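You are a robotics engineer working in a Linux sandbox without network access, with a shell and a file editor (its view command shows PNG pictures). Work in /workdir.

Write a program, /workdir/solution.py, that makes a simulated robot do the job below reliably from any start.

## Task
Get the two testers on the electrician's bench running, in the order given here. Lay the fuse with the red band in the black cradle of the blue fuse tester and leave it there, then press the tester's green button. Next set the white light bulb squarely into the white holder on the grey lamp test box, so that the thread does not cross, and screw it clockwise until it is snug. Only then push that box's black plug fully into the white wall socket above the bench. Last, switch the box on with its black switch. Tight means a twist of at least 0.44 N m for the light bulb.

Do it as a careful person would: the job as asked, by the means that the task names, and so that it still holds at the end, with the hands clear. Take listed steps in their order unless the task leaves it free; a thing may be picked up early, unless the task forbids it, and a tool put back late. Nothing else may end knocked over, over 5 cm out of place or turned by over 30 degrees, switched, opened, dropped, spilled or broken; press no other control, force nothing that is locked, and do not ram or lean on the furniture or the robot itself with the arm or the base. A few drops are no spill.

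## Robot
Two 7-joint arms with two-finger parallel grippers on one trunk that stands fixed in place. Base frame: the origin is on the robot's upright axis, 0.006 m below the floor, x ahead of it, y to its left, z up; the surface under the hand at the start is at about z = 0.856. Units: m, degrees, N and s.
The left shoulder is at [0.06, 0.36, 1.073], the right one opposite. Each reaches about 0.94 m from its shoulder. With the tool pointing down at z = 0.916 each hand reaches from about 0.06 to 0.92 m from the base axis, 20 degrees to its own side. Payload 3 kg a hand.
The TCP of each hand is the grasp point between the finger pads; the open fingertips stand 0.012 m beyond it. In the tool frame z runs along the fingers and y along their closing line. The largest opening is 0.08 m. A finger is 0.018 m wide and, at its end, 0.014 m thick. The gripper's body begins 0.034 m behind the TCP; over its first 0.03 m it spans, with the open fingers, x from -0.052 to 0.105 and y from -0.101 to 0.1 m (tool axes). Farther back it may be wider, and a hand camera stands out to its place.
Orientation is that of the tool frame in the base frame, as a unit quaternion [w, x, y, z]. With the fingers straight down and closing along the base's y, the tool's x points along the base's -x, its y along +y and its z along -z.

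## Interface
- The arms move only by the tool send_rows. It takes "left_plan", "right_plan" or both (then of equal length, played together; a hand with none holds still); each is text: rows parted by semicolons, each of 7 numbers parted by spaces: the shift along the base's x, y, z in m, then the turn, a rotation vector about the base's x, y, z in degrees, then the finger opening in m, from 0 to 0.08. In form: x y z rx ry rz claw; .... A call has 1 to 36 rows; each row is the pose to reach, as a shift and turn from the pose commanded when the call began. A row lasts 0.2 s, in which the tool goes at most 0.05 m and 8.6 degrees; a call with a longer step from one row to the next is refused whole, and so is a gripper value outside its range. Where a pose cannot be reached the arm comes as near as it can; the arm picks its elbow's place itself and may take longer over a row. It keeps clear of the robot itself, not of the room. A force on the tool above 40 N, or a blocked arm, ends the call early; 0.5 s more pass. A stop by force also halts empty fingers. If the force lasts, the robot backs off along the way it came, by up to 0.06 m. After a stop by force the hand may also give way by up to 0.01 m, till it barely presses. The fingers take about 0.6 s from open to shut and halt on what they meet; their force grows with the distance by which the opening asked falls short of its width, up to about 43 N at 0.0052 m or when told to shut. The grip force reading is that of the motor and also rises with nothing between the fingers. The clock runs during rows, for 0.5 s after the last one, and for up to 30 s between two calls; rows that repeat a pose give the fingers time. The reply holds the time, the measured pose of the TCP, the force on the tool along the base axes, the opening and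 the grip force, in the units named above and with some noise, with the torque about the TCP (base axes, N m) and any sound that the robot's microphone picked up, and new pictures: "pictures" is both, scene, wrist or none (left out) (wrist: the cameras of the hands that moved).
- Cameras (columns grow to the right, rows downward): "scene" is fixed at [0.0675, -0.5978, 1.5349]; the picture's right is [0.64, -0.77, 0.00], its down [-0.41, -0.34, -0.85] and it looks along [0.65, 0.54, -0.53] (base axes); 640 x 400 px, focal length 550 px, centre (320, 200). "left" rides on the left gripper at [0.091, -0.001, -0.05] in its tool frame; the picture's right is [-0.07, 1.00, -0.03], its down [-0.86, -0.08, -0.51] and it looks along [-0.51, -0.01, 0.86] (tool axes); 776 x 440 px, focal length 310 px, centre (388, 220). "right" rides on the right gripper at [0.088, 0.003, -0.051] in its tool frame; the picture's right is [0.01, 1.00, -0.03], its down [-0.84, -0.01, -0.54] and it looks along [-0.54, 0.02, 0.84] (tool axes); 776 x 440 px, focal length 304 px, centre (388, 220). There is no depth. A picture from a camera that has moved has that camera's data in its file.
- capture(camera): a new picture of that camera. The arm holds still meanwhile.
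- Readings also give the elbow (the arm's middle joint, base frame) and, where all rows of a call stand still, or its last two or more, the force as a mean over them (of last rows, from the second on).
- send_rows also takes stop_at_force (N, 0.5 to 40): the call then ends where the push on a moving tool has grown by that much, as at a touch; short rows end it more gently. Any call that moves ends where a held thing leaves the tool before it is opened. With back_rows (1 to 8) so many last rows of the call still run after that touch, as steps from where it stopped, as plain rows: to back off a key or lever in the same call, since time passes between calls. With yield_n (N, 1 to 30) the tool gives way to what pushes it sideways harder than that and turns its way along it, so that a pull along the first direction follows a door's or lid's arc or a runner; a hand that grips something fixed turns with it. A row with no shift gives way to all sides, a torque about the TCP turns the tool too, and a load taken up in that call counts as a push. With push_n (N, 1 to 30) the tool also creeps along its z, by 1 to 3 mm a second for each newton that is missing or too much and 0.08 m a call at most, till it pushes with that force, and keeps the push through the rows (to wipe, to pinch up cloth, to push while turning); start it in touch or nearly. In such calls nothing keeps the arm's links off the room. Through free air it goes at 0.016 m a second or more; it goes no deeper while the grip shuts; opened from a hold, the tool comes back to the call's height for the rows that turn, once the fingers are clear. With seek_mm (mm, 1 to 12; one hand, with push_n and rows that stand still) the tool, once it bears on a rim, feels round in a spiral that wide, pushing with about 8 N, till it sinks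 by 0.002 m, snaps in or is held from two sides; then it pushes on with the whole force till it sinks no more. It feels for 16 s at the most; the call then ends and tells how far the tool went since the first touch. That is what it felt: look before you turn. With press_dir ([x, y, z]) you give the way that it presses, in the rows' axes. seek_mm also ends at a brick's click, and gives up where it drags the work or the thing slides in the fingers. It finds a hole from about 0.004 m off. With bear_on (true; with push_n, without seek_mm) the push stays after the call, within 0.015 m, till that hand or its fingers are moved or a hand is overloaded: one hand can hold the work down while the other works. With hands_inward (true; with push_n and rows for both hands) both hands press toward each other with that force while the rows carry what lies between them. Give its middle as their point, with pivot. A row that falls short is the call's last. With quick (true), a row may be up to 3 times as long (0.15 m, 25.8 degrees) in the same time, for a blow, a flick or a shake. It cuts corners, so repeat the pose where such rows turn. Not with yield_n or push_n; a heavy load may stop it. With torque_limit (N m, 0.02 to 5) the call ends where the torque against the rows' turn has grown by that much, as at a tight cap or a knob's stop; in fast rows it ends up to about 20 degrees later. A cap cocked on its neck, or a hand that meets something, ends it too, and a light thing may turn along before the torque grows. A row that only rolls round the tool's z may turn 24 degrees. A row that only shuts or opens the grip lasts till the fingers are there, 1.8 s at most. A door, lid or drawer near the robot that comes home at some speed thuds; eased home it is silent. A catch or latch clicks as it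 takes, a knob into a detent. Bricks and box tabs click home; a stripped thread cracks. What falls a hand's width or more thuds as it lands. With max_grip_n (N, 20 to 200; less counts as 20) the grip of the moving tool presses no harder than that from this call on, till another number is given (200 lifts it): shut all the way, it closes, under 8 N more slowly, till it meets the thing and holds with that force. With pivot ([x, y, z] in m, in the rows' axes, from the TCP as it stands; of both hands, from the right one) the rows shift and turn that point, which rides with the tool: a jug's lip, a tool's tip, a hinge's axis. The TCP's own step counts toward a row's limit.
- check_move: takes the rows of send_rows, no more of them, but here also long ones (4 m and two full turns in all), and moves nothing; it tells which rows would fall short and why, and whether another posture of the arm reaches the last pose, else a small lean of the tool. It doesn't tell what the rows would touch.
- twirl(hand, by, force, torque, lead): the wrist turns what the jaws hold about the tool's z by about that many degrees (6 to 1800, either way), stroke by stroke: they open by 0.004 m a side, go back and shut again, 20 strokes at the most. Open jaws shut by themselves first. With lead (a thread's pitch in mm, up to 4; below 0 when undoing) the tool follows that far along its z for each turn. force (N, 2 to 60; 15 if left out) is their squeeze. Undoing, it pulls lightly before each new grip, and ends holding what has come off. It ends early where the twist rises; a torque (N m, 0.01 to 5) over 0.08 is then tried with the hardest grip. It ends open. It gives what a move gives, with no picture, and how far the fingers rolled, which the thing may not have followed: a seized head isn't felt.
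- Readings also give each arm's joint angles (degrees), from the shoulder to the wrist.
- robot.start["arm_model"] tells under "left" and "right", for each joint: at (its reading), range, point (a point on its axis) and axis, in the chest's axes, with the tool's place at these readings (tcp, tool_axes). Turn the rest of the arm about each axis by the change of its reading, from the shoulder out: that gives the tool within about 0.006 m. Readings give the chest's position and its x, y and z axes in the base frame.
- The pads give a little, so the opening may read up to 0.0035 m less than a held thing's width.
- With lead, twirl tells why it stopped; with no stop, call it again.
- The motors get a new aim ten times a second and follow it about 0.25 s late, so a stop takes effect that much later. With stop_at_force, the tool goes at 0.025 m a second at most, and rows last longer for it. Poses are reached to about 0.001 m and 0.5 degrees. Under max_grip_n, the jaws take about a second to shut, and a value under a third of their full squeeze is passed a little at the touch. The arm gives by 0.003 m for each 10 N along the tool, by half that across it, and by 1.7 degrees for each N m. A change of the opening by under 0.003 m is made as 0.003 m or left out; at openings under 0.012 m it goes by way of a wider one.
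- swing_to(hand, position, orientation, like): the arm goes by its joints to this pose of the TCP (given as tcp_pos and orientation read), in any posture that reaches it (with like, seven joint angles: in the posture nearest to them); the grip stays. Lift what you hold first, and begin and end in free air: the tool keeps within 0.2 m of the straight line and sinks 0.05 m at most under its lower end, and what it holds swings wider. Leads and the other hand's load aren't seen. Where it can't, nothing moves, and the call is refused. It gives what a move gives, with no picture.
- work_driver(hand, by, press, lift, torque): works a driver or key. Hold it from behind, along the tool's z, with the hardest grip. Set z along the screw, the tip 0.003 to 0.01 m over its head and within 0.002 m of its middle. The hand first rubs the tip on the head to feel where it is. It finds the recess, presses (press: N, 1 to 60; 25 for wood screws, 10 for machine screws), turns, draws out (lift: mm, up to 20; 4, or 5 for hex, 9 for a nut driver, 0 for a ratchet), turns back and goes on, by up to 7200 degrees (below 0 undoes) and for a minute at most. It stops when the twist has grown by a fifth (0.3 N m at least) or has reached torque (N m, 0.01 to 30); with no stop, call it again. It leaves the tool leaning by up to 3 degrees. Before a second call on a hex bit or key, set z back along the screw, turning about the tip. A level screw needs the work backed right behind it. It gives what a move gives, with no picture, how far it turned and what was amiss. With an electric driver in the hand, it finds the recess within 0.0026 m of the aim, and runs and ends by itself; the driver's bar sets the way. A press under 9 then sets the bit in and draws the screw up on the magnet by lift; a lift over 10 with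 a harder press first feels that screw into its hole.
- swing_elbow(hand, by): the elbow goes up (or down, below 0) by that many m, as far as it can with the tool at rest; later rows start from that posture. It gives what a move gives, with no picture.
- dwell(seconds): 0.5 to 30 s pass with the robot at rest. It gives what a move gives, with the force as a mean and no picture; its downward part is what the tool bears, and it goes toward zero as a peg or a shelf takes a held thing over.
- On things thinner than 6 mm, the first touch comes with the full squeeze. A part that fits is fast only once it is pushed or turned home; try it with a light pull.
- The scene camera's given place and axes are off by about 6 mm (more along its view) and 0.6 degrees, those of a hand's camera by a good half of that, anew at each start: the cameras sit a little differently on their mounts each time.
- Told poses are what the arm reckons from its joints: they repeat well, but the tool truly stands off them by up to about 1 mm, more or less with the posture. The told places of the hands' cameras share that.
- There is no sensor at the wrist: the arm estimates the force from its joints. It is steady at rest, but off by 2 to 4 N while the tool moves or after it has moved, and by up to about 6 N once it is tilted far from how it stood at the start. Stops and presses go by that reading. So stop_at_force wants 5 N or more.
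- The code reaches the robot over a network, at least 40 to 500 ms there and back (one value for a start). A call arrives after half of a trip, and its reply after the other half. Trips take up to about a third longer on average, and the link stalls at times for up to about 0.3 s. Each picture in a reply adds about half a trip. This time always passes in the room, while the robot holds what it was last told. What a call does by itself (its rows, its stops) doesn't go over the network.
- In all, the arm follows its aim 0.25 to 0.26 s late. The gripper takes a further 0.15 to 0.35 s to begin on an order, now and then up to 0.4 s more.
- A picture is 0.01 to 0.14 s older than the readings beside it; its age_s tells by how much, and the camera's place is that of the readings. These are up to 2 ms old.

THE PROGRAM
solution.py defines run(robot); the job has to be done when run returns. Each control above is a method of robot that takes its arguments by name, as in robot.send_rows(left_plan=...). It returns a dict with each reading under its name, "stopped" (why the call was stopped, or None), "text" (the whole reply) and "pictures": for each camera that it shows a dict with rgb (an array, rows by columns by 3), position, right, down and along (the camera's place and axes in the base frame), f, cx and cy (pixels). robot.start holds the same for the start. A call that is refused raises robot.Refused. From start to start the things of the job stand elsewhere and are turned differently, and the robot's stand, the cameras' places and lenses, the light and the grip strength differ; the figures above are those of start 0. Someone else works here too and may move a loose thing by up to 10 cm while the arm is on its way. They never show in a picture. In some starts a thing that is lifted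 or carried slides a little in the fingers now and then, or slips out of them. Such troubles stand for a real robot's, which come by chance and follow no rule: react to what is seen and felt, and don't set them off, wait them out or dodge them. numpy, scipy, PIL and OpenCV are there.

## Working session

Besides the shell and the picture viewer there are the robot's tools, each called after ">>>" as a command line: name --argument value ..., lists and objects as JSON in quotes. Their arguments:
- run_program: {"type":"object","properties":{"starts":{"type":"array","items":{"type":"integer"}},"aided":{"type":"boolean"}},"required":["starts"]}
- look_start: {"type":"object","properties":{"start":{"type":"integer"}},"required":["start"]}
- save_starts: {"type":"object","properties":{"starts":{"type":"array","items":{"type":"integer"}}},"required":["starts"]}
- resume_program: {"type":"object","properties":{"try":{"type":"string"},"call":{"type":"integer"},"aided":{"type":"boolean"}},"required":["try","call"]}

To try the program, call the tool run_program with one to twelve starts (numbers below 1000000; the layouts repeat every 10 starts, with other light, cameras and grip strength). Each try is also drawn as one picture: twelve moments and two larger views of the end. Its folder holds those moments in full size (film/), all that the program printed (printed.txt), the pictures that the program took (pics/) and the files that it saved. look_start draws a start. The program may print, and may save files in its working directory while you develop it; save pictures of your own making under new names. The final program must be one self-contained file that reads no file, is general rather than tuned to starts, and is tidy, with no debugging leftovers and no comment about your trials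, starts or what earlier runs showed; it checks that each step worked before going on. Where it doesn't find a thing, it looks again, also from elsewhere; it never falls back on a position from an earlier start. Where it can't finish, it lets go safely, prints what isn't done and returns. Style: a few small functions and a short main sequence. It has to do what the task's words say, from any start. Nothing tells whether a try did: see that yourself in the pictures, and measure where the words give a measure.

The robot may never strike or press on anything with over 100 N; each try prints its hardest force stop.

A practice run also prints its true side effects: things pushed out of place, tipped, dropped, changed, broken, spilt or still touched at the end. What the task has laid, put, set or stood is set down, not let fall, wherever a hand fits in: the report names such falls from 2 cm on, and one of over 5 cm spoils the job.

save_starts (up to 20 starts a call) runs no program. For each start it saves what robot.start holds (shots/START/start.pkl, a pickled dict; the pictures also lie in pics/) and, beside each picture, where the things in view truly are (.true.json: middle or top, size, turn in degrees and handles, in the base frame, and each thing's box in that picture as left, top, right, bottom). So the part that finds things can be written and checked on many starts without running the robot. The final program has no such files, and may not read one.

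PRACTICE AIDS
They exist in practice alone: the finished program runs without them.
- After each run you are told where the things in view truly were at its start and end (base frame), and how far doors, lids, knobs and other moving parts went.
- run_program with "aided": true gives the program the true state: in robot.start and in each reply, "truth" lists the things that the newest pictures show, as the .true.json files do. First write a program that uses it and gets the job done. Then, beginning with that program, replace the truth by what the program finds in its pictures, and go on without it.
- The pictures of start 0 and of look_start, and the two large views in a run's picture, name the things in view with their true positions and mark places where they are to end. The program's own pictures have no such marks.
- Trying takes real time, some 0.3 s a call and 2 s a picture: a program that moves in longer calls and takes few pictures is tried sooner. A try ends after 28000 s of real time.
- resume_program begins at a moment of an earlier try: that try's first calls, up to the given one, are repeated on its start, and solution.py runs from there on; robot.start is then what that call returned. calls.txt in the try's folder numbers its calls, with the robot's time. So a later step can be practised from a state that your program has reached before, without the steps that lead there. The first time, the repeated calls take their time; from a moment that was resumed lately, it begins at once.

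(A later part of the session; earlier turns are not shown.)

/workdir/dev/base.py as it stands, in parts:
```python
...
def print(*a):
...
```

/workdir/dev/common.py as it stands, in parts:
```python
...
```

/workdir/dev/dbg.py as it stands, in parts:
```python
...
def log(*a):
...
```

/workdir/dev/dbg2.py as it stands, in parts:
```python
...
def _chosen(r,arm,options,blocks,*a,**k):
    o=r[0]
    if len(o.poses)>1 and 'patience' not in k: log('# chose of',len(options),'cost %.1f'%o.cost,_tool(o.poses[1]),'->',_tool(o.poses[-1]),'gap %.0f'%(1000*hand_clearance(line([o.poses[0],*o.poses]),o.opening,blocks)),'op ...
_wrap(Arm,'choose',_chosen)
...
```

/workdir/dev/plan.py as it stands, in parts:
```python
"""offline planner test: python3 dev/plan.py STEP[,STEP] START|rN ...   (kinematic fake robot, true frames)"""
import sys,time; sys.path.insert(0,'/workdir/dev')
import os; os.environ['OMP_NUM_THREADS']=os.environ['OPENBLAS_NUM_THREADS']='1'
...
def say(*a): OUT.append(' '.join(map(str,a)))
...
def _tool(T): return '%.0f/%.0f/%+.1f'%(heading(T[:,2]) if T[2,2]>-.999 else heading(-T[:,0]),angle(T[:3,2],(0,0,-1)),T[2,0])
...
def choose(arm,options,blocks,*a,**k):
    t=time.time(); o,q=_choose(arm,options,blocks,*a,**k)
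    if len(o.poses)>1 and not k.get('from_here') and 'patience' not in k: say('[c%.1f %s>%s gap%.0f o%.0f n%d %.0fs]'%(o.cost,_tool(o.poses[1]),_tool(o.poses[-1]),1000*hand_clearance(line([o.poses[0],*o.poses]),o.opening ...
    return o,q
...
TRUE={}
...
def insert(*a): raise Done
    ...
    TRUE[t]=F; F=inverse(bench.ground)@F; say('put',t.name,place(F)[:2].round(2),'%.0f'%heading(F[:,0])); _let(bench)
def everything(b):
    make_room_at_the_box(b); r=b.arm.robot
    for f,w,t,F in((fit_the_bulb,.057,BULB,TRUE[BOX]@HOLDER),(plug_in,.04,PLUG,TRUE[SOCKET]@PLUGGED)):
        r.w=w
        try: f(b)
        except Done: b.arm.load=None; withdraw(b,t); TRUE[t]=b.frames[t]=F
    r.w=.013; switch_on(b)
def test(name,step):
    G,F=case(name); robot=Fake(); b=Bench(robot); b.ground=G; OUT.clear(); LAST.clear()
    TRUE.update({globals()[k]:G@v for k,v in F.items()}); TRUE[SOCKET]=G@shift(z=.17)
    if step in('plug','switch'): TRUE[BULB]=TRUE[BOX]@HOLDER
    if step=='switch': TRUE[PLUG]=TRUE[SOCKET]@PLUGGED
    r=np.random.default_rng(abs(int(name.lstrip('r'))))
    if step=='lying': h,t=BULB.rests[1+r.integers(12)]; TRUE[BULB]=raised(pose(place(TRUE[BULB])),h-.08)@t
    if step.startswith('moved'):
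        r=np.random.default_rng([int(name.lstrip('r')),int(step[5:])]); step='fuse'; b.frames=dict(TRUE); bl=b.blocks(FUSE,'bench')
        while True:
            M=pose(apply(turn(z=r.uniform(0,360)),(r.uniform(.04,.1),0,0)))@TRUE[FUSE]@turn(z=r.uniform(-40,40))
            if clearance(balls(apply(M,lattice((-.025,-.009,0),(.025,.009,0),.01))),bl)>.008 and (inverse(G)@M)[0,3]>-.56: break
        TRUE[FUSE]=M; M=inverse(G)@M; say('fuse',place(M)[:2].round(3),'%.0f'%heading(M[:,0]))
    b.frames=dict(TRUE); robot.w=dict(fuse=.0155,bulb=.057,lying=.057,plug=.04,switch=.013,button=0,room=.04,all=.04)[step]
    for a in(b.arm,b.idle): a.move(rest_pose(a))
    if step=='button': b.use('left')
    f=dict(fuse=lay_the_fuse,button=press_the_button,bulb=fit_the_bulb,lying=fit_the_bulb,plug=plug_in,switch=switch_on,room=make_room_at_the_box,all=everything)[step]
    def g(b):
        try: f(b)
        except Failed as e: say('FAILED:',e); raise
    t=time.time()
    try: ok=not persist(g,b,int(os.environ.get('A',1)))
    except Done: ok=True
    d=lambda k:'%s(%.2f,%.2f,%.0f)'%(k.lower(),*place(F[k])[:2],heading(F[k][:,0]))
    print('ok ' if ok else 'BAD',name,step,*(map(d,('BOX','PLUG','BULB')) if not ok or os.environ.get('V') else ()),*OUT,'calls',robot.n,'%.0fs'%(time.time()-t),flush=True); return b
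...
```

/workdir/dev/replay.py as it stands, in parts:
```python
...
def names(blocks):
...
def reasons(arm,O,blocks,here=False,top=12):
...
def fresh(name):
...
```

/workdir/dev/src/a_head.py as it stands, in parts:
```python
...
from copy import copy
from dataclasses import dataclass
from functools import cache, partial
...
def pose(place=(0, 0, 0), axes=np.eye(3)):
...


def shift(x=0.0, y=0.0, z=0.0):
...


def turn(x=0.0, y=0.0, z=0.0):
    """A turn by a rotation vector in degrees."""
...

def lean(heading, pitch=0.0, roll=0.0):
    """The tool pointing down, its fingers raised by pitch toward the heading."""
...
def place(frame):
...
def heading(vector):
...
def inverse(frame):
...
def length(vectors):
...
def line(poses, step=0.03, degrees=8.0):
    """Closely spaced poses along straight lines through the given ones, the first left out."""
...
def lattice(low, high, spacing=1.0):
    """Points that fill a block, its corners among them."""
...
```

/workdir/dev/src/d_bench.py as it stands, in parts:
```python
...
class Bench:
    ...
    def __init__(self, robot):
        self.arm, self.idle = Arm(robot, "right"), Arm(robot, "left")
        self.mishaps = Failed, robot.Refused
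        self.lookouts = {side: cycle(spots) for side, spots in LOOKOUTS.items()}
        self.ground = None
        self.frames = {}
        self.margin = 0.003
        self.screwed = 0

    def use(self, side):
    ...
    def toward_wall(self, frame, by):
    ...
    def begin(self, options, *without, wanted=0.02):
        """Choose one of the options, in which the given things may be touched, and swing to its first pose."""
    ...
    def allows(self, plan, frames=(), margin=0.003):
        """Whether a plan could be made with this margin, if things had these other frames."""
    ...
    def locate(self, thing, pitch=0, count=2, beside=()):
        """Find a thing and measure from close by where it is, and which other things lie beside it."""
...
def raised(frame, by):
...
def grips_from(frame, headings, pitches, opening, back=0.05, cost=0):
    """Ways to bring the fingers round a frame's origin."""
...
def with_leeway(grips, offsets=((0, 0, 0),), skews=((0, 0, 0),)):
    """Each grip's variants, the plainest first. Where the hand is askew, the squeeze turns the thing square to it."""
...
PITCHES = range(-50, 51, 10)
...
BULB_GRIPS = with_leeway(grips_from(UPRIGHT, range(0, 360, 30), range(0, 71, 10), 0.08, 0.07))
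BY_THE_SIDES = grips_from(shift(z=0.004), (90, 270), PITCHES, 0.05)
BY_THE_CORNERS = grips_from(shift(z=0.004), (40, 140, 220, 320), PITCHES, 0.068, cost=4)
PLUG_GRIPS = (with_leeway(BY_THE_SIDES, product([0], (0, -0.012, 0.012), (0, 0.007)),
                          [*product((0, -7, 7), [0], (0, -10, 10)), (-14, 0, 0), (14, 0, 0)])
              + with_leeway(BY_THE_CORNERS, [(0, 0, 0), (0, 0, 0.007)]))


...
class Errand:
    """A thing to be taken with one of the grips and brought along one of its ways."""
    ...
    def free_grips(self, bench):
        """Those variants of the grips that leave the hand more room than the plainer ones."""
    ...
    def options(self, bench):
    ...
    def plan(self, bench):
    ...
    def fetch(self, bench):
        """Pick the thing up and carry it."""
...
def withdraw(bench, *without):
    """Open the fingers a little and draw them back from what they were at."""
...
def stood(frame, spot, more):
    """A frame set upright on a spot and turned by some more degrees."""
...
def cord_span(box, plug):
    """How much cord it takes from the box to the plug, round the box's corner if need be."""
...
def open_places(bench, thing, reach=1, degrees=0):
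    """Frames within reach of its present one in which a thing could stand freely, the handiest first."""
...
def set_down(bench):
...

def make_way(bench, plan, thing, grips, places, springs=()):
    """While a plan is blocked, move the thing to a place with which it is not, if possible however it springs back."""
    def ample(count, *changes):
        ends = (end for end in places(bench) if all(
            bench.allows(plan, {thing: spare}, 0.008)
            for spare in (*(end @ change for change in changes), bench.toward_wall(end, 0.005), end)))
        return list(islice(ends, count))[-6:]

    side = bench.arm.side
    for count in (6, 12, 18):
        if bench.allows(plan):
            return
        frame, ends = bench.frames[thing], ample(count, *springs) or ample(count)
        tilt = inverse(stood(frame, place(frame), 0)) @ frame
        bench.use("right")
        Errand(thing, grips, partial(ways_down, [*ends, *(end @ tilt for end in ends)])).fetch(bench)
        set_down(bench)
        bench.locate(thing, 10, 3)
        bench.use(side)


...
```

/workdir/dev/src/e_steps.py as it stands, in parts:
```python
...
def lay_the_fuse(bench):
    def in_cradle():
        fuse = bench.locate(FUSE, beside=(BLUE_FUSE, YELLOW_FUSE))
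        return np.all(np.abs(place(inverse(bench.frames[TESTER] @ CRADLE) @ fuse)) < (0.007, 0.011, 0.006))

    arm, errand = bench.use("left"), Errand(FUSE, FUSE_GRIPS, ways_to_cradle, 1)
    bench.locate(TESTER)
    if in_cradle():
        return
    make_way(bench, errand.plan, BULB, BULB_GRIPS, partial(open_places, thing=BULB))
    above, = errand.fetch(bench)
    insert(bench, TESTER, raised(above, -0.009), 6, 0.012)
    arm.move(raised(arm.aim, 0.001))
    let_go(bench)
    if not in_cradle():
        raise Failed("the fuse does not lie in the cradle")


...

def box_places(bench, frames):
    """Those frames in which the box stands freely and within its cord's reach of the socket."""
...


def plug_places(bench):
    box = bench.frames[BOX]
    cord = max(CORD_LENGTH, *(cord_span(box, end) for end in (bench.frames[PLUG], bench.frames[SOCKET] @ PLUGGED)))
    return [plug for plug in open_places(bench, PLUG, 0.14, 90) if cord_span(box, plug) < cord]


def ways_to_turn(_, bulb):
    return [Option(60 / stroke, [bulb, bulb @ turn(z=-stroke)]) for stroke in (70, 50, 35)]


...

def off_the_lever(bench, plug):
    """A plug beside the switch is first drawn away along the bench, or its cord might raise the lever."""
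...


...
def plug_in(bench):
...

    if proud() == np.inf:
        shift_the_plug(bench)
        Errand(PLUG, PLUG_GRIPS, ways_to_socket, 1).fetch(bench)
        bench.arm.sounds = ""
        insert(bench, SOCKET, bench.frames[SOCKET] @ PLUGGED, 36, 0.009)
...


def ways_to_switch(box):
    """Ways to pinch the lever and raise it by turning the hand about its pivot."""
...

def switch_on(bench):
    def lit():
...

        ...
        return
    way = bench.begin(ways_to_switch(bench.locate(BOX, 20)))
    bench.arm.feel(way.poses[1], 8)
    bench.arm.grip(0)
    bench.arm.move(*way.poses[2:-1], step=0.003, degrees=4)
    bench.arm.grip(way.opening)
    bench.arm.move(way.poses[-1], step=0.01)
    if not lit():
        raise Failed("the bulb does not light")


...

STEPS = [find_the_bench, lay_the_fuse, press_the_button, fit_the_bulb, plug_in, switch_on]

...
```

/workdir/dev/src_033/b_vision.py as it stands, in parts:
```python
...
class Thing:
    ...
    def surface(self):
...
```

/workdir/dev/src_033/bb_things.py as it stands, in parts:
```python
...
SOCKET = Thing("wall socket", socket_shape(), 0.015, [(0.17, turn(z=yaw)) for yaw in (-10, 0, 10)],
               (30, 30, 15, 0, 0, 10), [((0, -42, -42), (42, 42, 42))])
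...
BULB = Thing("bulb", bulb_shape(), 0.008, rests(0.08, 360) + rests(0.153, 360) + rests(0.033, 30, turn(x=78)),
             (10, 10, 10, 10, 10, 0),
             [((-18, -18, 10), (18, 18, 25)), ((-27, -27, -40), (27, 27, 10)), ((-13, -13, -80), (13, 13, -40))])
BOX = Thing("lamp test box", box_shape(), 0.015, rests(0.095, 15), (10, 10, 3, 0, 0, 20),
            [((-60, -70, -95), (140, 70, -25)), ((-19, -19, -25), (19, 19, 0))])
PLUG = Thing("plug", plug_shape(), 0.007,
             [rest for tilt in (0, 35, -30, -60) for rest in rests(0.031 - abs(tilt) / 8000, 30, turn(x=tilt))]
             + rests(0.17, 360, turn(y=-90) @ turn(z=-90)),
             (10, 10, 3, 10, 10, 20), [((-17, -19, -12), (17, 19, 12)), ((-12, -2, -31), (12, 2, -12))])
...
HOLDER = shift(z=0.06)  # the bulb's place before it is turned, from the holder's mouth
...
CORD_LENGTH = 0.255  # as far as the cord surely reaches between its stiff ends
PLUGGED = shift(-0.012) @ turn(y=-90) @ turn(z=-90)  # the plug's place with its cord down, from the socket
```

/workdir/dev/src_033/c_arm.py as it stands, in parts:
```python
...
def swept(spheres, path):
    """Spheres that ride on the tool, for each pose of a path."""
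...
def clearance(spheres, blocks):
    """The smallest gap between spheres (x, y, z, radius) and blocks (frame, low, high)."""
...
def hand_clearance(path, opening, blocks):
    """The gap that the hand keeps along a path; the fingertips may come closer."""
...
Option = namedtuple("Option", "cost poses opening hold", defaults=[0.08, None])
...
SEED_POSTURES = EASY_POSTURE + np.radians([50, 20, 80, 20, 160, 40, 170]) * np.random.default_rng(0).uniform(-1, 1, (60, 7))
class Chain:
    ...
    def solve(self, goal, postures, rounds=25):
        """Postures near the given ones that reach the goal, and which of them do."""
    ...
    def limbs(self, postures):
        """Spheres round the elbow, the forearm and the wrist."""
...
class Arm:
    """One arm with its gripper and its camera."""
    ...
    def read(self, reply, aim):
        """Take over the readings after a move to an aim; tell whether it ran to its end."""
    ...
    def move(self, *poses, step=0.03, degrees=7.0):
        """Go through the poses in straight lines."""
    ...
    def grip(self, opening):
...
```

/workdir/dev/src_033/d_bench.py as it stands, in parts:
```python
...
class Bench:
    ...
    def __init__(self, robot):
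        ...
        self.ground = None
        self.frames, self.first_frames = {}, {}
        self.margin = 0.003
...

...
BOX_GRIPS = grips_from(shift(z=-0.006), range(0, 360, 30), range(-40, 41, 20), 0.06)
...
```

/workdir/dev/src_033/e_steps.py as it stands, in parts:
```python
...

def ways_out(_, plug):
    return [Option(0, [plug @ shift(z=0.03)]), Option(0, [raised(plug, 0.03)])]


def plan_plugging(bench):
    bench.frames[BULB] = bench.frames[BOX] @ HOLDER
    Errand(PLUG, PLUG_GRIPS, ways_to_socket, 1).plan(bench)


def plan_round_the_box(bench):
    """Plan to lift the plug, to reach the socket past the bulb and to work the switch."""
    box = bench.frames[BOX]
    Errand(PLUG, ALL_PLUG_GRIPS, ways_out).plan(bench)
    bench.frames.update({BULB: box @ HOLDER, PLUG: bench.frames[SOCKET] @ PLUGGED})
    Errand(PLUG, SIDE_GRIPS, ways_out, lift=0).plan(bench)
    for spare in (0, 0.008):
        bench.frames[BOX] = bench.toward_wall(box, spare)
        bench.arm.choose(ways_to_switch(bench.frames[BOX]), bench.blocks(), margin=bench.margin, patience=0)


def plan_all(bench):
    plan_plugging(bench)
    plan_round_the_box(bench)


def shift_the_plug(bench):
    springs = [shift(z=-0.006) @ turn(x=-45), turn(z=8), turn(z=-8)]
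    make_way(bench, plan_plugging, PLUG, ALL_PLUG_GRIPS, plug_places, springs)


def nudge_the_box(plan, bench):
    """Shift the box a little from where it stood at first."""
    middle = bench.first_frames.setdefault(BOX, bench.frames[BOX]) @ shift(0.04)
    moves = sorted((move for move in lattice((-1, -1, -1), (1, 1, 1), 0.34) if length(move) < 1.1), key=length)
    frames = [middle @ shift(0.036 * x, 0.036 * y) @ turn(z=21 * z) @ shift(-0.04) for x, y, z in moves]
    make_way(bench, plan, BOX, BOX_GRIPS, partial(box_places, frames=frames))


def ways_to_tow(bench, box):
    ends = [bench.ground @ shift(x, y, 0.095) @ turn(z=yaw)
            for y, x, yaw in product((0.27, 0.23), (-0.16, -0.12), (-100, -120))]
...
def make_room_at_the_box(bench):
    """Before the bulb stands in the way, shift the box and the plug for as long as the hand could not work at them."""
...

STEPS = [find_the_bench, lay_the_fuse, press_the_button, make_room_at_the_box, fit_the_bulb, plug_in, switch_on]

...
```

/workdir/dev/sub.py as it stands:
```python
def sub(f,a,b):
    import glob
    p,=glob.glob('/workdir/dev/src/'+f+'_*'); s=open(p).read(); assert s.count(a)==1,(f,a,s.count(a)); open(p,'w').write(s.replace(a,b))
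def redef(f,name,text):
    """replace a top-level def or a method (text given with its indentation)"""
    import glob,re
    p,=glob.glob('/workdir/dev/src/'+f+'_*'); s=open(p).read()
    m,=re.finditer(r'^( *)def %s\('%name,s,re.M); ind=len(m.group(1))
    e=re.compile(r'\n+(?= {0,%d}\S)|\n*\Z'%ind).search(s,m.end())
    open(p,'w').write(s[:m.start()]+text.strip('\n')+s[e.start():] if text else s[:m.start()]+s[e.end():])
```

```bash
cd /workdir && cat > /tmp/e2.py <<'E'
import sys; sys.path.insert(0,'/workdir/dev')
from sub import *
redef('e','box_places','')
redef('e','plug_places','')
sub('e','def off_the_lever(','''def plug_places(bench):
    box = bench.frames[BOX]
    cord = max(CORD_LENGTH, *(cord_span(box, end) for end in (bench.frames[PLUG], bench.frames[SOCKET] @ PLUGGED)))
    return [plug for plug in open_places(bench, PLUG, 0.14, 90) if cord_span(box, plug) < cord]


def off_the_lever(''')
sub('e','''        shift_the_plug(bench)
        Errand(PLUG, PLUG_GRIPS, ways_to_socket, 1).fetch(bench)
''','''        errand = Errand(PLUG, PLUG_GRIPS, ways_to_socket, 1)
        make_way(bench, errand, PLUG, PLUG_GRIPS, plug_places, [shift(z=-0.006) @ turn(x=-45), turn(z=8), turn(z=-8)])
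        errand.fetch(bench)
''')
sub('e','make_way(bench, errand.plan, BULB,','make_way(bench, errand, BULB,')
redef('d','make_way','''
def make_way(bench, errand, thing, grips, places, springs=()):
    """While an errand is blocked, move the thing to where it is not, if possible however the thing springs back."""
    def ample(count, *changes):
        ends = (end for end in places(bench) if all(
            bench.allows(plainly.plan, {thing: spare}, 0.008)
            for spare in (*(end @ change for change in changes), bench.toward_wall(end, 0.005), end)))
        return list(islice(ends, count))[-6:]

    side, plainly = bench.arm.side, replace(errand, grips=[same[:2] for same in errand.grips if same[0].cost < 3])
    for count in (6, 12, 18):
        if bench.allows(errand.plan):
            return
        frame, ends = bench.frames[thing], ample(count, *springs) or ample(count)
        tilt = inverse(stood(frame, place(frame), 0)) @ frame
        bench.use("right")
        Errand(thing, grips, partial(ways_down, [*ends, *(end @ tilt for end in ends)])).fetch(bench)
        set_down(bench)
        bench.locate(thing, 10, 3)
        bench.use(side)
''')
sub('a','from dataclasses import dataclass','from dataclasses import dataclass, replace')
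sub('e','def switch_on(bench):','''def plan_switching(bench):
    bench.arm.choose(ways_to_switch(bench.frames[BOX]), bench.blocks(), margin=bench.margin, patience=0)


def ways_to_shove(bench):
    """Ways to bring the switch within reach by pushing one end of the box aside, which turns it about the other."""
    box, blocks = bench.frames[BOX], bench.blocks(BOX, BULB, "bench")
    for degrees, (end, side) in product((6, 9, 12, 15), ((-1, -1), (-1, 1), (1, 1))):
        pivot, spot = box @ shift(0.04 - 0.14 * end), box @ shift(0.04 + 0.08 * end, 0.09 * side, -0.033)
        needed, made = (pivot @ turn(z=-end * side * by) @ inverse(pivot) for by in (degrees, degrees + 4))
        if clearance(swept(BOX.surface(), [made @ box]), blocks) > 0.005 and bench.allows(
                plan_switching, {thing: needed @ bench.frames[thing] for thing in (BOX, BULB)}, 0.005):
            for cost, (above, beside), *_ in grips_from(spot, range(0, 360, 45), (-20, 0, 20, 40), 0):
                if hand_clearance([above, beside], 0, bench.blocks()) > 0.008:
                    yield Option(cost + degrees / 6, [above, beside, made @ beside, made @ above], 0)


def switch_on(bench):''')
sub('e','''    way = bench.begin(ways_to_switch(bench.locate(BOX, 20)))
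''','''    bench.locate(BOX, 20)
    if not bench.allows(plan_switching):
        for goal in bench.begin(ways_to_shove(bench), BOX, BULB).poses[1:]:
            bench.arm.feel(goal, 15, 0.004)
        bench.locate(BOX, 20, beside=[BULB])
    way = bench.begin(ways_to_switch(bench.frames[BOX]))
''')
p='/workdir/dev/plan.py'; s=open(p).read()
s=s.replace("make_room_at_the_box(b); r=b.arm.robot","r=b.arm.robot").replace("room=make_room_at_the_box,","")
s=s.replace("def everything(b):","""_feel=Arm.feel
def feel(arm,goal,force,*a):
    if force==15 and abs(goal[2,3]-arm.aim[2,3])<.002:
        M=goal@inverse(arm.aim); say('shove %.0f'%heading(M[:,0]),place(inverse(TRUE[BOX])@arm.aim).round(2))
        for t in(BOX,BULB): TRUE[t]=line([TRUE[t],M@TRUE[t]],1,1)[-3]
    return _feel(arm,goal,force,*a)
Arm.feel=feel
def everything(b):""")
s=s.replace("t=time.time(); o,q=_choose","t=time.time(); options=list(options); o,q=_choose")
open(p,'w').write(s)
p='/workdir/dev/dbg2.py'; s=open(p).read(); s=s.replace("log('# chose of',len(options),","log('# chose',"); open(p,'w').write(s)
E
python3 /tmp/e2.py; dev/pp all 3 8 6 2 0 1 4 7 5 9
```

```text
ok  3 all [c2.4 90/60/-0.9>20/60/-0.9 gap12 o80 n8 2s] [c5.2 34/41/-0.6>-3/50/+0.8 gap9 o50 n10 1s] [c2.0 41/20/-0.3>28/20/-0.3 gap55 o0 n4 1s] shove -13 [-0.04 -0.09 -0.03] [c1.6 56/47/+0.7>19/17/+0.1 gap14 o30 n7 0s] calls 134 12s
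BAD 8 all box(-0.17,0.04,10) plug(-0.03,0.18,115) bulb(-0.26,0.40,2) [c1.9 30/40/-0.6>-40/40/-0.6 gap13 o80 n8 6s] FAILED: the right hand finds no clear way calls 40 15s
BAD 6 all box(-0.16,0.12,2) plug(-0.08,-0.01,-88) bulb(-0.27,0.40,2) [c2.2 0/40/-0.6>-50/40/-0.6 gap16 o80 n8 4s] [c4.8 50/20/+0.3>14/103/+0.6 gap3 o68 n10 3s] FAILED: the right hand finds no clear way calls 81 11s
ok  2 all [c2.5 30/40/-0.6>-50/40/-0.6 gap16 o80 n8 5s] [c5.1 79/20/-0.3>10/77/+0.6 gap8 o68 n10 1s] [c0.1 -88/45/+0.7>-88/9/+0.2 gap17 o30 n7 0s] calls 96 10s
ok  0 all [c1.9 0/30/-0.5>-50/30/-0.5 gap28 o80 n8 1s] [c1.6 62/20/+0.3>7/70/-0.9 gap36 o50 n10 3s] [c0.1 97/45/+0.7>97/9/+0.2 gap13 o30 n7 0s] calls 94 11s
ok  4 all [c3.4 90/60/-0.9>-20/60/-0.9 gap12 o80 n8 1s] [c5.8 -21/40/-0.6>-21/40/-0.6 gap12 o68 n7 0s] put plug [-0.14  0.01] 14 [c1.1 109/10/+0.2>5/100/+1.0 gap32 o50 n10 2s] [c0.2 -46/50/+0.8>-46/14/+0.2 gap12 o30 n7 0s] calls 157 32s
ok  1 all [c3.9 90/60/-0.9>-5/60/-0.9 gap12 o80 n8 1s] [c1.1 29/40/+0.6>-61/40/+0.6 gap14 o50 n7 1s] put plug [-0.14  0.04] -149 [c1.1 119/20/-0.3>-2/70/+0.9 gap20 o50 n10 3s] [c0.0 -17/40/+0.6>-17/4/+0.1 gap14 o30 n7 0s] calls 159 44s
ok  5 all [c1.6 0/30/-0.5>-70/30/-0.5 gap22 o80 n8 1s] [c2.4 -62/21/+0.3>-4/70/-0.9 gap11 o50 n10 3s] [c0.1 42/45/+0.7>42/9/+0.2 gap17 o30 n7 0s] calls 115 9s
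ok  9 all [c1.9 0/30/-0.5>-50/30/-0.5 gap16 o80 n8 1s] [c3.2 60/41/+0.6>6/50/-0.8 gap11 o50 n10 2s] [c0.1 10/35/+0.6>-170/1/-0.0 gap10 o30 n7 0s] calls 103 7s
BAD 7 all box(-0.07,0.28,-122) plug(-0.03,0.07,-18) bulb(-0.25,0.37,-5) [c3.4 90/60/-0.9>-20/60/-0.9 gap12 o80 n8 1s] FAILED: the right hand finds no clear way calls 50 20s
```

```bash
cd /workdir && for r in 022 023 024 025 026 027; do for d in $(ls runs | grep -E "^$r.*start.*[2467]$"); do A='## make_room\|## fit_the_bulb' W=90 dev/lg $d "^#.*(FAILED|chose.*open 0.0(68|54|58|60|30))|^##" | tr '\n' ';' | sed 's/# chose of [0-9]* cost//g; s/call [0-9]* cpu [0-9]*//g; s/the right hand finds//g' | cut -c1-620; echo; done; done
cat > /tmp/x4.py <<'E'
import sys; sys.path.insert(0,'/workdir/dev')
from replay import *
for n in sys.argv[1:]:
    b=fresh(n); b.frames[BULB]=b.frames[BOX]@HOLDER; e=Errand(PLUG,PLUG_GRIPS,ways_to_socket,1); G=list(e.free_grips(b)); O=list(e.options(b)); print(n,len(G),len(O))
    reasons(b.arm,O[::3],b.blocks(PLUG),top=8)
E
python3 /tmp/x4.py 8 | cut -c1-250
```

```text
=== 022_start6;## make_room_at_the_box ; 0.6 29/20/-0.3 -> 15/20/-0.3 gap 34 open 0.060;## set_down ; 1.5 94/8/0.0 -> 88/8/-0.0 gap 13 open 0.054;## set_down ; 1.5 97/8/0.0 -> 87/8/-0.0 gap 13 open 0.054;## set_down ; 1.5 100/8/0.0 -> 88/8/-0.0 gap 14 open 0.054;## set_down ;## fit_the_bulb ;## plug_in ; 1.5 96/8/0.0 -> 86/8/-0.0 gap 11 open 0.054;## set_down ; 3.4 113/35/0.6 -> 13/77/-0.6 gap 16 open 0.068;## switch_on ; 0.1 65/45/0.7 -> 65/9/0.2 gap 17 open 0.030;

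=== 022_start7;## make_room_at_the_box ; 5.0 -0/30/-0.5 -> 9/21/-0.3 gap 12 open 0.058;## set_down ;## fit_the_bulb ; 0.9 60/60/-0.9 -> -40/60/-0.9 gap 16 open 0.068;## plug_in ; 1.7 -154/8/0.1 -> 4/70/-0.9 gap 25 open 0.054;#! FAILED  no clear way;## recover ;## set_down ;## plug_in ; 1.2 -144/16/0.3 -> 34/30/-0.5 gap 23 open 0.054;## set_down ; 3.7 -4/39/0.6 -> -20/109/0.6 gap 24 open 0.068;## switch_on ; 0.1 -29/45/0.7 -> -29/9/0.2 gap 17 open 0.030;

=== 023_start2;## make_room_at_the_box ; 0.5 -51/1/-0.0 -> -51/0/-0.0 gap 55 open 0.054;## set_down ; 0.5 -55/2/-0.0 -> -55/0/-0.0 gap 54 open 0.054;## set_down ; 0.5 -55/2/-0.0 -> -55/0/-0.0 gap 54 open 0.054;## set_down ;## fit_the_bulb ; 1.0 0/40/-0.6 -> -60/40/-0.6 gap 17 open 0.068;#! FAILED the bulb does not get snug;## fit_the_bulb ; 0.6 100/25/0.1 -> 100/25/0.1 gap 40 open 0.068;## plug_in ;#! FAILED  no clear way;## plug_in ;#! FAILED  no clear way;## plug_in ;#! FAILED  no clear way;## plug_in ;#! FAILED  no clear way;## plug_in ;#! FAILED  no clear way;

=== 023_start4;## make_room_at_the_box ;## fit_the_bulb ; 1.7 30/60/-0.9 -> -30/60/-0.9 gap 17 open 0.068;## plug_in ;#! FAILED the plug is nowhere to be seen;## plug_in ; 3.5 -17/47/0.7 -> -19/109/0.6 gap 12 open 0.068;## switch_on ;#! FAILED  no clear way;## switch_on ;#! FAILED  no clear way;## switch_on ;#! FAILED  no clear way;## switch_on ;#! FAILED  no clear way;## switch_on ;#! FAILED  no clear way;

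=== 024_start2;

=== 025_start2;

=== 026_start2;## make_room_at_the_box ;## fit_the_bulb ; 1.2 0/40/-0.6 -> -50/40/-0.6 gap 30 open 0.068;## plug_in ; 3.4 78/20/-0.3 -> 9/77/0.6 gap 8 open 0.068;#! FAILED  no clear way;## set_down ;## plug_in ; 3.4 79/19/-0.3 -> 9/77/0.6 gap 8 open 0.068;#! FAILED the plug does not go into the wall socket;## set_down ;## plug_in ; 3.6 65/22/-0.3 -> 17/71/0.6 gap 32 open 0.068;## switch_on ; 0.0 -76/40/0.6 -> -76/4/0.1 gap 14 open 0.030;

8 3 108
```

```bash
cd /workdir && cat >> dev/replay.py <<'E'
def perpose(arm,O,blocks,top=10):
    N=names(blocks); R=[]
    for o in O:
        segs=[line([a,a,c]) for a,c in zip(o.poses,o.poses[1:])]; g=[hand_clearance(p,o.opening,blocks) for p in segs]; R.append((min(g),o,g,segs))
    seen=Counter()
    for m,o,g,segs in sorted(R,key=lambda e:-e[0]):
        key='%s>%s'%(plan._tool(o.poses[1]),plan._tool(o.poses[-1])); seen[key]+=1
        if seen[key]>1: continue
        if len(seen)>top: break
        S,ok=arm.chain.solve(o.poses[-1],SEED_POSTURES); L=max([clearance(arm.chain.limbs([s]),blocks) for s in S[ok]],default=-1)
        S,ok=arm.chain.solve(o.poses[0],SEED_POSTURES); L0=max([clearance(arm.chain.limbs([s]),blocks) for s in S[ok]],default=-1)
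        print('  c%.1f'%o.cost,key,'limbs %.0f %.0f'%(L0*1000,L*1000),[('%.0f'%(x*1000))+(N[np.argmin([hand_clearance(p,o.opening,[k]) for k in blocks])][:6] if x<.004 else '') for x,p in zip(g,segs)])
E
cat > /tmp/x4.py <<'E'
import sys; sys.path.insert(0,'/workdir/dev')
from replay import *
for n in sys.argv[1:]:
    b=fresh(n); b.frames[BULB]=b.frames[BOX]@HOLDER; e=Errand(PLUG,PLUG_GRIPS,ways_to_socket,1); G=list(e.free_grips(b)); O=list(e.options(b)); print(n,len(G),len(O))
    perpose(b.arm,O,b.blocks(PLUG),top=8)
E
python3 /tmp/x4.py 8 7| cut -c1-250
```

```text
8 3 108
  c3.5 23/40/+0.6>-2/50/-0.8 limbs 36 24 ['5', '5', '10', '10', '-5drawer', '-5drawer', '-9bulb', '-9bulb', '-6bulb']
  c5.1 12/41/+0.6>-2/50/-0.8 limbs 53 24 ['7', '9', '12', '5', '5', '-5drawer', '-8bulb', '-9bulb', '-6bulb']
  c4.8 36/31/-0.5>-2/60/+0.9 limbs 13 84 ['2lamp t', '5', '5', '5', '-9drawer', '-9drawer', '-10bulb', '-23bulb', '-34bulb']
7 0 0
```

```bash
cd /workdir && cat > /tmp/x5.py <<'E'
import sys; sys.path.insert(0,'/workdir/dev')
from replay import *
BULB.bulk=[((-18,-18,10),(18,18,25)),((-27,-27,-30),(27,27,10)),((-20,-20,-46),(20,20,-30)),((-13,-13,-80),(13,13,-46))]
for n in sys.argv[1:]:
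    b=fresh(n); b.frames[BULB]=b.frames[BOX]@shift(z=.057); b.frames[PLUG]=b.frames[SOCKET]@PLUGGED; bl=b.blocks(); N=names(bl); F=b.frames[BOX]; R=[]
    for k in product(range(0,360,30),(-70,-65,-60,-55,-50,50,55,60,65,70),(-.005,-.008,-.011),(0,.004)):
        T=F@shift(z=k[2])@lean(k[0],k[1])@shift(z=-k[3]); P=[T@shift(z=-.05),T]; R.append((hand_clearance(P,.06,bl),k,P))
    R.sort(key=lambda e:-e[0]); seen=set()
    for g,k,P in R:
        if g<.002 or (k[0],k[1]>0) in seen: continue
        S,ok=b.arm.chain.solve(P[1],SEED_POSTURES); L=max([clearance(b.arm.chain.limbs([s]),bl) for s in S[ok]],default=-1)
        if L>0:
            seen.add((k[0],k[1]>0)); gs=[hand_clearance(P,.06,[x]) for x in bl]; print(n,k,plan._tool(P[1]),'gap %.0f %s limb %.0f'%(min(gs)*1000,N[np.argmin(gs)],L*1000))
E
python3 /tmp/x5.py 8 3 6
```

```text
8 (180, -65, -0.008, 0.004) 8/65/+0.9 gap 5 bulb limb 87
3 (180, -65, -0.008, 0.004) -4/65/+0.9 gap 5 bulb limb 82
6 (180, -65, -0.008, 0.004) -0/65/+0.9 gap 5 bulb limb 85
```

```bash
cd /workdir && A='## plug_in' W=140 dev/lg 026_start2 "held|slide|FAILED|^!|^##" | head -50;  A='## make_room' W=140 dev/lg 027_start3 "held plug|slide.* w 0.0[345]|FAILED|^##" | head -30
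```

```text
=== 026_start2
## plug_in call 125 cpu 35
#15 [150] held plug sup 0.62 ev 26 err [-0.9 -0.7 -0.1] yaw -141 tilt 0.5 (true -141 1)
# slide [0.2 0.3 -0.1] [0. 0.1 0.] w 0.0537
#! FAILED the right hand finds no clear way
#16 [151] held plug sup 0.62 ev 26 err [-0.9 -0.8 -0.] yaw -141 tilt 0.5 (true -141 1)
# slide [0. 0.1 -0.1] [0. 0.1 0.] w 0.0537
## set_down call 153 cpu 40
!154 r t 303.5 [0.7431, -0.711, 0.8834] F [0.1, -0.6, 2.2] M [0.01, 0.07, 0.28] w 0.0537 {'force': 6} 
## plug_in call 156 cpu 40
#19 [184] held plug sup 0.58 ev 22 err [-0.5 -0.5 -0.3] yaw -141 tilt 0.8 (true -141 1)
# slide [0.4 0.2 -0.] [0. 0. 0.] w 0.0537
#20 [196] held plug sup 0.61 ev 28 err [-1.4 -0.2 -0.6] yaw -94 tilt 88.1 (true -93 86)
# slide [6.6 0.7 10.4] [0. -2.9 -0.] w 0.052
!198 r t 378.7 [0.8157, -0.5304, 1.0167] F [-2.2, 0.2, -1.9] M [0.08, -0.13, 0.5] w 0.052 {'force': 36} 
#22 [200] held plug sup 0.57 ev 24 err [-0.8 -0.5 -0.4] yaw -96 tilt 90.0 (true -95 89)
# slide [0.5 -0.1 0.] [0. 0.1 -0.] w 0.052
!202 r t 384.6 [0.8159, -0.5296, 1.0162] F [-3.8, 0.5, -2.0] M [0.21, -0.17, 0.35] w 0.052 {'force': 36} 
#24 [204] held plug sup 0.57 ev 23 err [-0.4 -0.7 -0.7] yaw -97 tilt 90.0 (true -96 89)
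# slide [-0.1 0.2 -0.1] [0. 0.1 0.] w 0.052
!206 r t 390.2 [0.816, -0.5293, 1.0164] F [-4.4, 0.6, -1.9] M [0.1, -0.11, 0.38] w 0.052 {'force': 36} 
#26 [208] held plug sup 0.56 ev 23 err [-0.5 0. -0.6] yaw -97 tilt 90.1 (true -97 90)
# slide [0.3 0. -0.1] [0. 0.1 0.] w 0.052
!210 r t 395.7 [0.8164, -0.5277, 1.0157] F [-3.9, -0.5, -1.8] M [0.07, -0.06, 0.37] w 0.052 {'force': 36} 
#28 [212] held plug sup 0.51 ev 18 err [-0.8 -0.4 -0.8] yaw -97 tilt 89.9 (true -98 91)
# slide [0.2 0.2 -0.1] [0. -0. 0.] w 0.052
!214 r t 401.3 [0.817, -0.5271, 1.0154] F [-3.4, 0.7, -2.1] M [-0.05, -0.02, 0.32] w 0.052 {'force': 36} 
#30 [216] held plug sup 0.50 ev 17 err [0.1 0.1 -1.3] yaw -97 tilt 90.0 (true -100 92)
# slide [0. 0.1 -0.1] [0. 0.1 0.] w 0.052
!218 r t 407.0 [0.8173, -0.527, 1.0146] F [-3.5, -0.9, -0.4] M [0.02, -0.01, 0.48] w 0.052 {'force': 36} 
#32 [220] held plug sup 0.49 ev 16 err [-0.2 1. -1.1] yaw -97 tilt 90.1 (true -101 92)
# slide [-0.1 -0.1 -0.3] [0. 0.1 0.] w 0.052
!222 r t 412.6 [0.8149, -0.5321, 1.014] F [-5.0, 0.7, -2.1] M [0.17, 0.08, 0.44] w 0.052 {'force': 36} 
#! FAILED the plug does not go into the wall socket
#34 [235] held plug sup 0.39 ev 7 err [-1.1 0.1 -0.6] yaw -141 tilt 1.6 (true -134 2)
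# slide [-0.1 -0.2 -0.8] [0. -0. 0.] w 0.052
## set_down call 237 cpu 46
!238 r t 436.1 [0.7449, -0.7068, 0.8947] F [-0.4, 0.3, 1.0] M [-0.04, -0.1, 0.26] w 0.052 {'force': 6} 
## plug_in call 240 cpu 46
#37 [266] held plug sup 0.69 ev 31 err [-0.9 -0.7 -0.6] yaw -124 tilt 17.1 (true -123 17)
# slide [-0. 0.1 1.2] [0. -0.1 0.] w 0.0537
#38 [275] held plug sup 0.71 ev 33 err [-0.6 -0.7 -0.9] yaw -97 tilt 89.8 (true -96 90)
# slide [0.2 0.1 -0.3] [0. -0. 0.] w 0.0537
!277 r t 504.3 [0.8442, -0.5371, 1.0186] F [-2.1, 0.9, 0.0] M [-0.06, -0.02, 0.45] w 0.0537 {'force': 36} snap 
## switch_on call 297 cpu 53
!326 r t 594.9 [0.6267, -0.359, 0.888] F [0.9, 0.5, -0.9] M [-0.12, 0.16, 0.02] w 0.0288 click 
=== 027_start3
## make_room_at_the_box call 28 cpu 19
# slide [-0.8 0.5 1.1] [-0.2 3.4 -0.4] w 0.04
## set_down call 48 cpu 46
## fit_the_bulb call 66 cpu 50
# slide [-0.9 0.2 0.5] [0.4 -0.3 -0.3] w 0.0571
# slide [0.2 -0.2 0.8] [0.1 -0.1 -0.1] w 0.0571
## plug_in call 144 cpu 55
#17 [186] held plug sup 0.49 ev 10 err [-5.8 16.3 8.4] yaw 104 tilt 17.1 (true 130 27)
# slide [0.7 3.9 -7.6] [-3.4 19.5 3.8] w 0.049
#! FAILED the right hand finds no clear way
#18 [187] held plug sup 0.57 ev 13 err [-8.3 19.1 11.4] yaw 103 tilt 20.3 (true 130 27)
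# slide [3.5 1. -2.5] [-2.5 1.9 1.3] w 0.049
#! FAILED the right hand finds no clear way
## set_down call 187 cpu 61
## plug_in call 190 cpu 61
#21 [217] held plug sup 0.62 ev 37 err [0.8 0.4 -1.3] yaw 113 tilt 5.7 (true 113 9)
# slide [2.3 -0.2 1.7] [3.8 1.7 -1.6] w 0.0362
## set_down call 221 cpu 80
#25 [277] held plug sup 0.59 ev 25 err [-0.8 0.6 -0.7] yaw 131 tilt 45.0 (true 129 45)
# slide [-0.2 -0. 0.1] [0.1 0. -0.2] w 0.0354
#26 [301] held plug sup 0.65 ev 30 err [0.3 -0.6 0.5] yaw -93 tilt 90.8 (true -93 90)
# slide [0.3 0.8 0.1] [2. 0.6 -0.2] w 0.0357
## switch_on call 323 cpu 98
#! FAILED the bulb does not light
## switch_on call 362 cpu 103
```

```bash
cd /workdir && cp dev/src/e_steps.py dev/e_steps_shove.py && cat > /tmp/e3.py <<'E'
import sys; sys.path.insert(0,'/workdir/dev')
from sub import *
redef('e','plan_switching','')
redef('e','ways_to_shove','')
sub('e','''    bench.locate(BOX, 20)
    if not bench.allows(plan_switching):
        for goal in bench.begin(ways_to_shove(bench), BOX, BULB).poses[1:]:
            bench.arm.feel(goal, 15, 0.004)
        bench.locate(BOX, 20, beside=[BULB])
    way = bench.begin(ways_to_switch(bench.frames[BOX]))
''','''    way = bench.begin(ways_to_switch(bench.locate(BOX, 20)))
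''')
sub('d','''BY_THE_SIDES = grips_from(shift(z=0.004), (90, 270), PITCHES, 0.05)
BY_THE_CORNERS = grips_from(shift(z=0.004), (40, 140, 220, 320), PITCHES, 0.068, cost=4)
PLUG_GRIPS = (with_leeway(BY_THE_SIDES, product([0], (0, -0.012, 0.012), (0, 0.007)),
                          [*product((0, -7, 7), [0], (0, -10, 10)), (-14, 0, 0), (14, 0, 0)])
              + with_leeway(BY_THE_CORNERS, [(0, 0, 0), (0, 0, 0.007)]))
''','''BOX_GRIPS = with_leeway(grips_from(shift(z=-0.006), range(0, 360, 30), range(-40, 41, 20), 0.06))
SIDE_GRIPS = with_leeway(grips_from(shift(z=0.004), (90, 270), range(-60, 61, 10), 0.05),
                         product([0], (0, -0.012, 0.012), (0, 0.007)),
                         [*product((0, -7, 7), [0], (0, -10, 10)), (-14, 0, 0), (14, 0, 0)])
PLUG_GRIPS = SIDE_GRIPS + with_leeway(grips_from(shift(z=0.004), (40, 140, 220, 320), PITCHES, 0.068, cost=4),
                                      [(0, 0, 0), (0, 0, 0.007)])
''')
sub('e','def ways_to_turn(','''def ways_out(_, plug):
    return [Option(0, [plug @ shift(z=0.03)])]


def plan_socket_and_switch(bench):
    box = bench.frames[BOX]
    bench.frames.update({BULB: box @ HOLDER, PLUG: bench.frames[SOCKET] @ PLUGGED})
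    bench.arm.choose(ways_to_switch(box), bench.blocks(), margin=bench.margin, patience=0)
    Errand(PLUG, SIDE_GRIPS, ways_out, lift=0).plan(bench)


def plan_plug_and_switch(bench):
    plug = bench.frames[PLUG]
    plan_socket_and_switch(bench)
    bench.frames[PLUG] = plug
    Errand(PLUG, SIDE_GRIPS, ways_to_socket, 1).plan(bench)


def box_places(bench):
    """Free frames for the box close to its first one, those first that least disturb the plug on its cord."""
    box, plug, home = bench.frames[BOX], bench.frames[PLUG], bench.frames[SOCKET] @ PLUGGED
    middle, blocks = bench.first_frames.setdefault(BOX, box) @ shift(0.04), bench.blocks(BOX, "bench")
    frames = [middle @ shift(0.036 * x, 0.036 * y) @ turn(z=21 * z) @ shift(-0.04)
              for x, y, z in lattice((-1, -1, -1), (1, 1, 1), 0.25) if length([x, y, z]) < 1.15]
    for end in sorted(frames, key=lambda end: length(place(end @ inverse(box) @ plug - plug)) + length(place(end - box)) / 3):
        slack = max(CORD_LENGTH, cord_span(box, home) + 0.01) - cord_span(end, home)
        if slack > 0 and clearance(swept(BOX.surface(), [end]), blocks) > 0.01:
            yield end


def slide_the_box(bench, end):
    way = bench.begin(Errand(BOX, BOX_GRIPS, lambda *_: [Option(0, [end])], 1, lift=0).options(bench), BOX)
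    bench.arm.feel(way.poses[1], 9)
    bench.arm.grip(0)
    bench.arm.move(raised(way.poses[-1], 0.001), step=0.002, degrees=1)
    withdraw(bench, BOX)


def make_room_at_the_box(bench):
    """Before the bulb is in the way, shift the box a little if the hand could not otherwise work round it."""
    bench.use("right")
    for plan in (plan_plug_and_switch, plan_socket_and_switch):
        for _ in range(2):
            bench.locate(BOX)
            bench.locate(PLUG, 10, 3)
            if bench.allows(plan):
                return
            end = next((end for end in box_places(bench) if bench.allows(plan, {BOX: end}, 0.006)), None)
            if end is None:
                break
            slide_the_box(bench, end)


def ways_to_turn(''')
sub('e','press_the_button, fit_the','press_the_button, make_room_at_the_box, fit_the')
sub('d','self.frames = {}','self.frames, self.first_frames = {}, {}')
p='/workdir/dev/plan.py'; s=open(p).read()
a=s.index('_feel=Arm.feel'); b=s.index('def everything')
s=s[:a]+'''_slide=slide_the_box
def slide_the_box(b,end):
    _slide(b,end); M=inverse(b.ground)@end@shift(.04)-inverse(b.ground)@TRUE[BOX]@shift(.04); say('slid',place(M)[:2].round(3),'%.0f'%heading((inverse(TRUE[BOX])@end)[:,0])); TRUE[BOX]=end
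'''+s[b:].replace("r=b.arm.robot","make_room_at_the_box(b); r=b.arm.robot").replace("all=everything","room=make_room_at_the_box,all=everything")
open(p,'w').write(s)
E
python3 /tmp/e3.py; dev/pp all 8 3 6 2 7
```

```text
ok  3 all [c1.0 -4/40/+0.6>-15/40/+0.6 gap58 o60 n4 1s] slid [0.009 0.018] -10 [c2.8 90/50/-0.8>10/50/-0.8 gap9 o80 n8 2s] [c4.5 34/41/-0.6>-3/50/+0.8 gap8 o50 n10 2s] [c1.5 54/43/+0.6>2/15/+0.1 gap6 o30 n7 0s] calls 179 19s
ok  6 all [c0.5 -0/20/-0.3>-11/20/-0.3 gap22 o60 n4 0s] slid [-0.019  0.017] -10 [c2.2 0/40/-0.6>-50/40/-0.6 gap16 o80 n8 3s] [c2.6 36/24/-0.3>-2/110/-0.9 gap12 o50 n10 4s] [c1.8 62/52/+0.8>36/20/+0.2 gap6 o30 n7 0s] calls 138 30s
BAD 8 all box(-0.17,0.04,10) plug(-0.03,0.18,115) bulb(-0.26,0.40,2) [c0.0 -22/0/-0.0>-33/0/-0.0 gap20 o60 n4 0s] slid [-0.022  0.023] -10 [c1.9 0/30/-0.5>-50/30/-0.5 gap24 o80 n8 4s] FAILED: the right hand finds no clear way calls 114 113s
ok  2 all [c2.5 30/40/-0.6>-50/40/-0.6 gap16 o80 n8 5s] [c5.1 79/20/-0.3>10/77/+0.6 gap8 o68 n10 2s] [c0.1 -88/45/+0.7>-88/9/+0.2 gap17 o30 n7 0s] calls 131 158s
BAD 7 all box(-0.07,0.28,-122) plug(-0.03,0.07,-18) bulb(-0.25,0.37,-5) [c3.4 90/60/-0.9>-20/60/-0.9 gap12 o80 n8 1s] FAILED: the right hand finds no clear way calls 97 96s
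```

```bash
cd /workdir && cat > /tmp/x4.py <<'E'
import sys; sys.path.insert(0,'/workdir/dev')
from replay import *
for d in ((-.022,.023,-10),(-.035,.015,-12)):
    b=fresh('8'); B=b.frames[BOX]@shift(.04); B=pose(b.ground[:3,:3]@(d[0],d[1],0))@B@turn(z=d[2])@shift(-.04); b.frames[BOX]=B
    b.frames[BULB]=b.frames[BOX]@HOLDER; e=Errand(PLUG,PLUG_GRIPS,ways_to_socket,1); G=list(e.free_grips(b)); O=list(e.options(b)); print(d,len(G),len(O))
    perpose(b.arm,O,b.blocks(PLUG),top=8)
b=fresh('7'); b.frames[BULB]=b.frames[BOX]@HOLDER
e=Errand(PLUG,PLUG_GRIPS,partial(ways_down,plug_places(b)[:12])); G=list(e.free_grips(b)); O=list(e.options(b)); print(7,len(G),len(O)); perpose(b.arm,O,b.blocks(PLUG),top=8)
E
python3 /tmp/x4.py | cut -c1-250
```

```text
(-0.022, 0.023, -10) 3 108
  c3.5 23/40/+0.6>-2/50/-0.8 limbs 1 21 ['-3lamp t', '4lamp t', '4lamp t', '4lamp t', '-5drawer', '-5drawer', '3back w', '24', '24']
  c5.0 12/41/+0.6>-2/50/-0.8 limbs 17 21 ['1lamp t', '5', '8', '-7bulb', '-7bulb', '6', '12', '24', '24']
  c5.3 2/42/+0.6>-2/50/-0.8 limbs -21 21 ['6', '6', '13', '13', '-5drawer', '-13bulb', '-5wall s', '24', '24']
(-0.035, 0.015, -12) 6 216
  c6.0 5/51/+0.8>-2/40/-0.6 limbs 46 22 ['4lamp t', '4lamp t', '14', '4lamp t', '4lamp t', '4wall s', '6', '17', '17']
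  c5.0 12/41/+0.6>-2/50/-0.8 limbs 15 10 ['12', '13', '13', '2lamp t', '2lamp t', '8', '18', '17', '18']
  c4.8 36/31/+0.5>-2/60/-0.9 limbs -30 104 ['3lamp t', '4lamp t', '5', '5', '1drawer', '-2back w', '2back w', '17', '20']
  c2.9 23/40/+0.6>-2/50/-0.8 limbs 4 17 ['2lamp t', '4lamp t', '9', '-2lamp t', '-2lamp t', '-2bulb', '2bulb', '17', '18']
  c5.9 2/42/+0.6>-2/50/-0.8 limbs -30 10 ['15', '15', '15', '-5bulb', '-5bulb', '11', '16', '17', '18']
7 1 72
  c4.5 61/61/+0.9>77/60/+0.9 limbs 32 15 ['5', '5', '5', '5', '5', '22']
  c5.8 61/61/+0.9>107/60/+0.9 limbs 32 -1000 ['5', '5', '5', '5', '5', '22']
  c6.0 61/61/+0.9>47/60/+0.9 limbs 32 18 ['5', '5', '5', '5', '5', '22']
```

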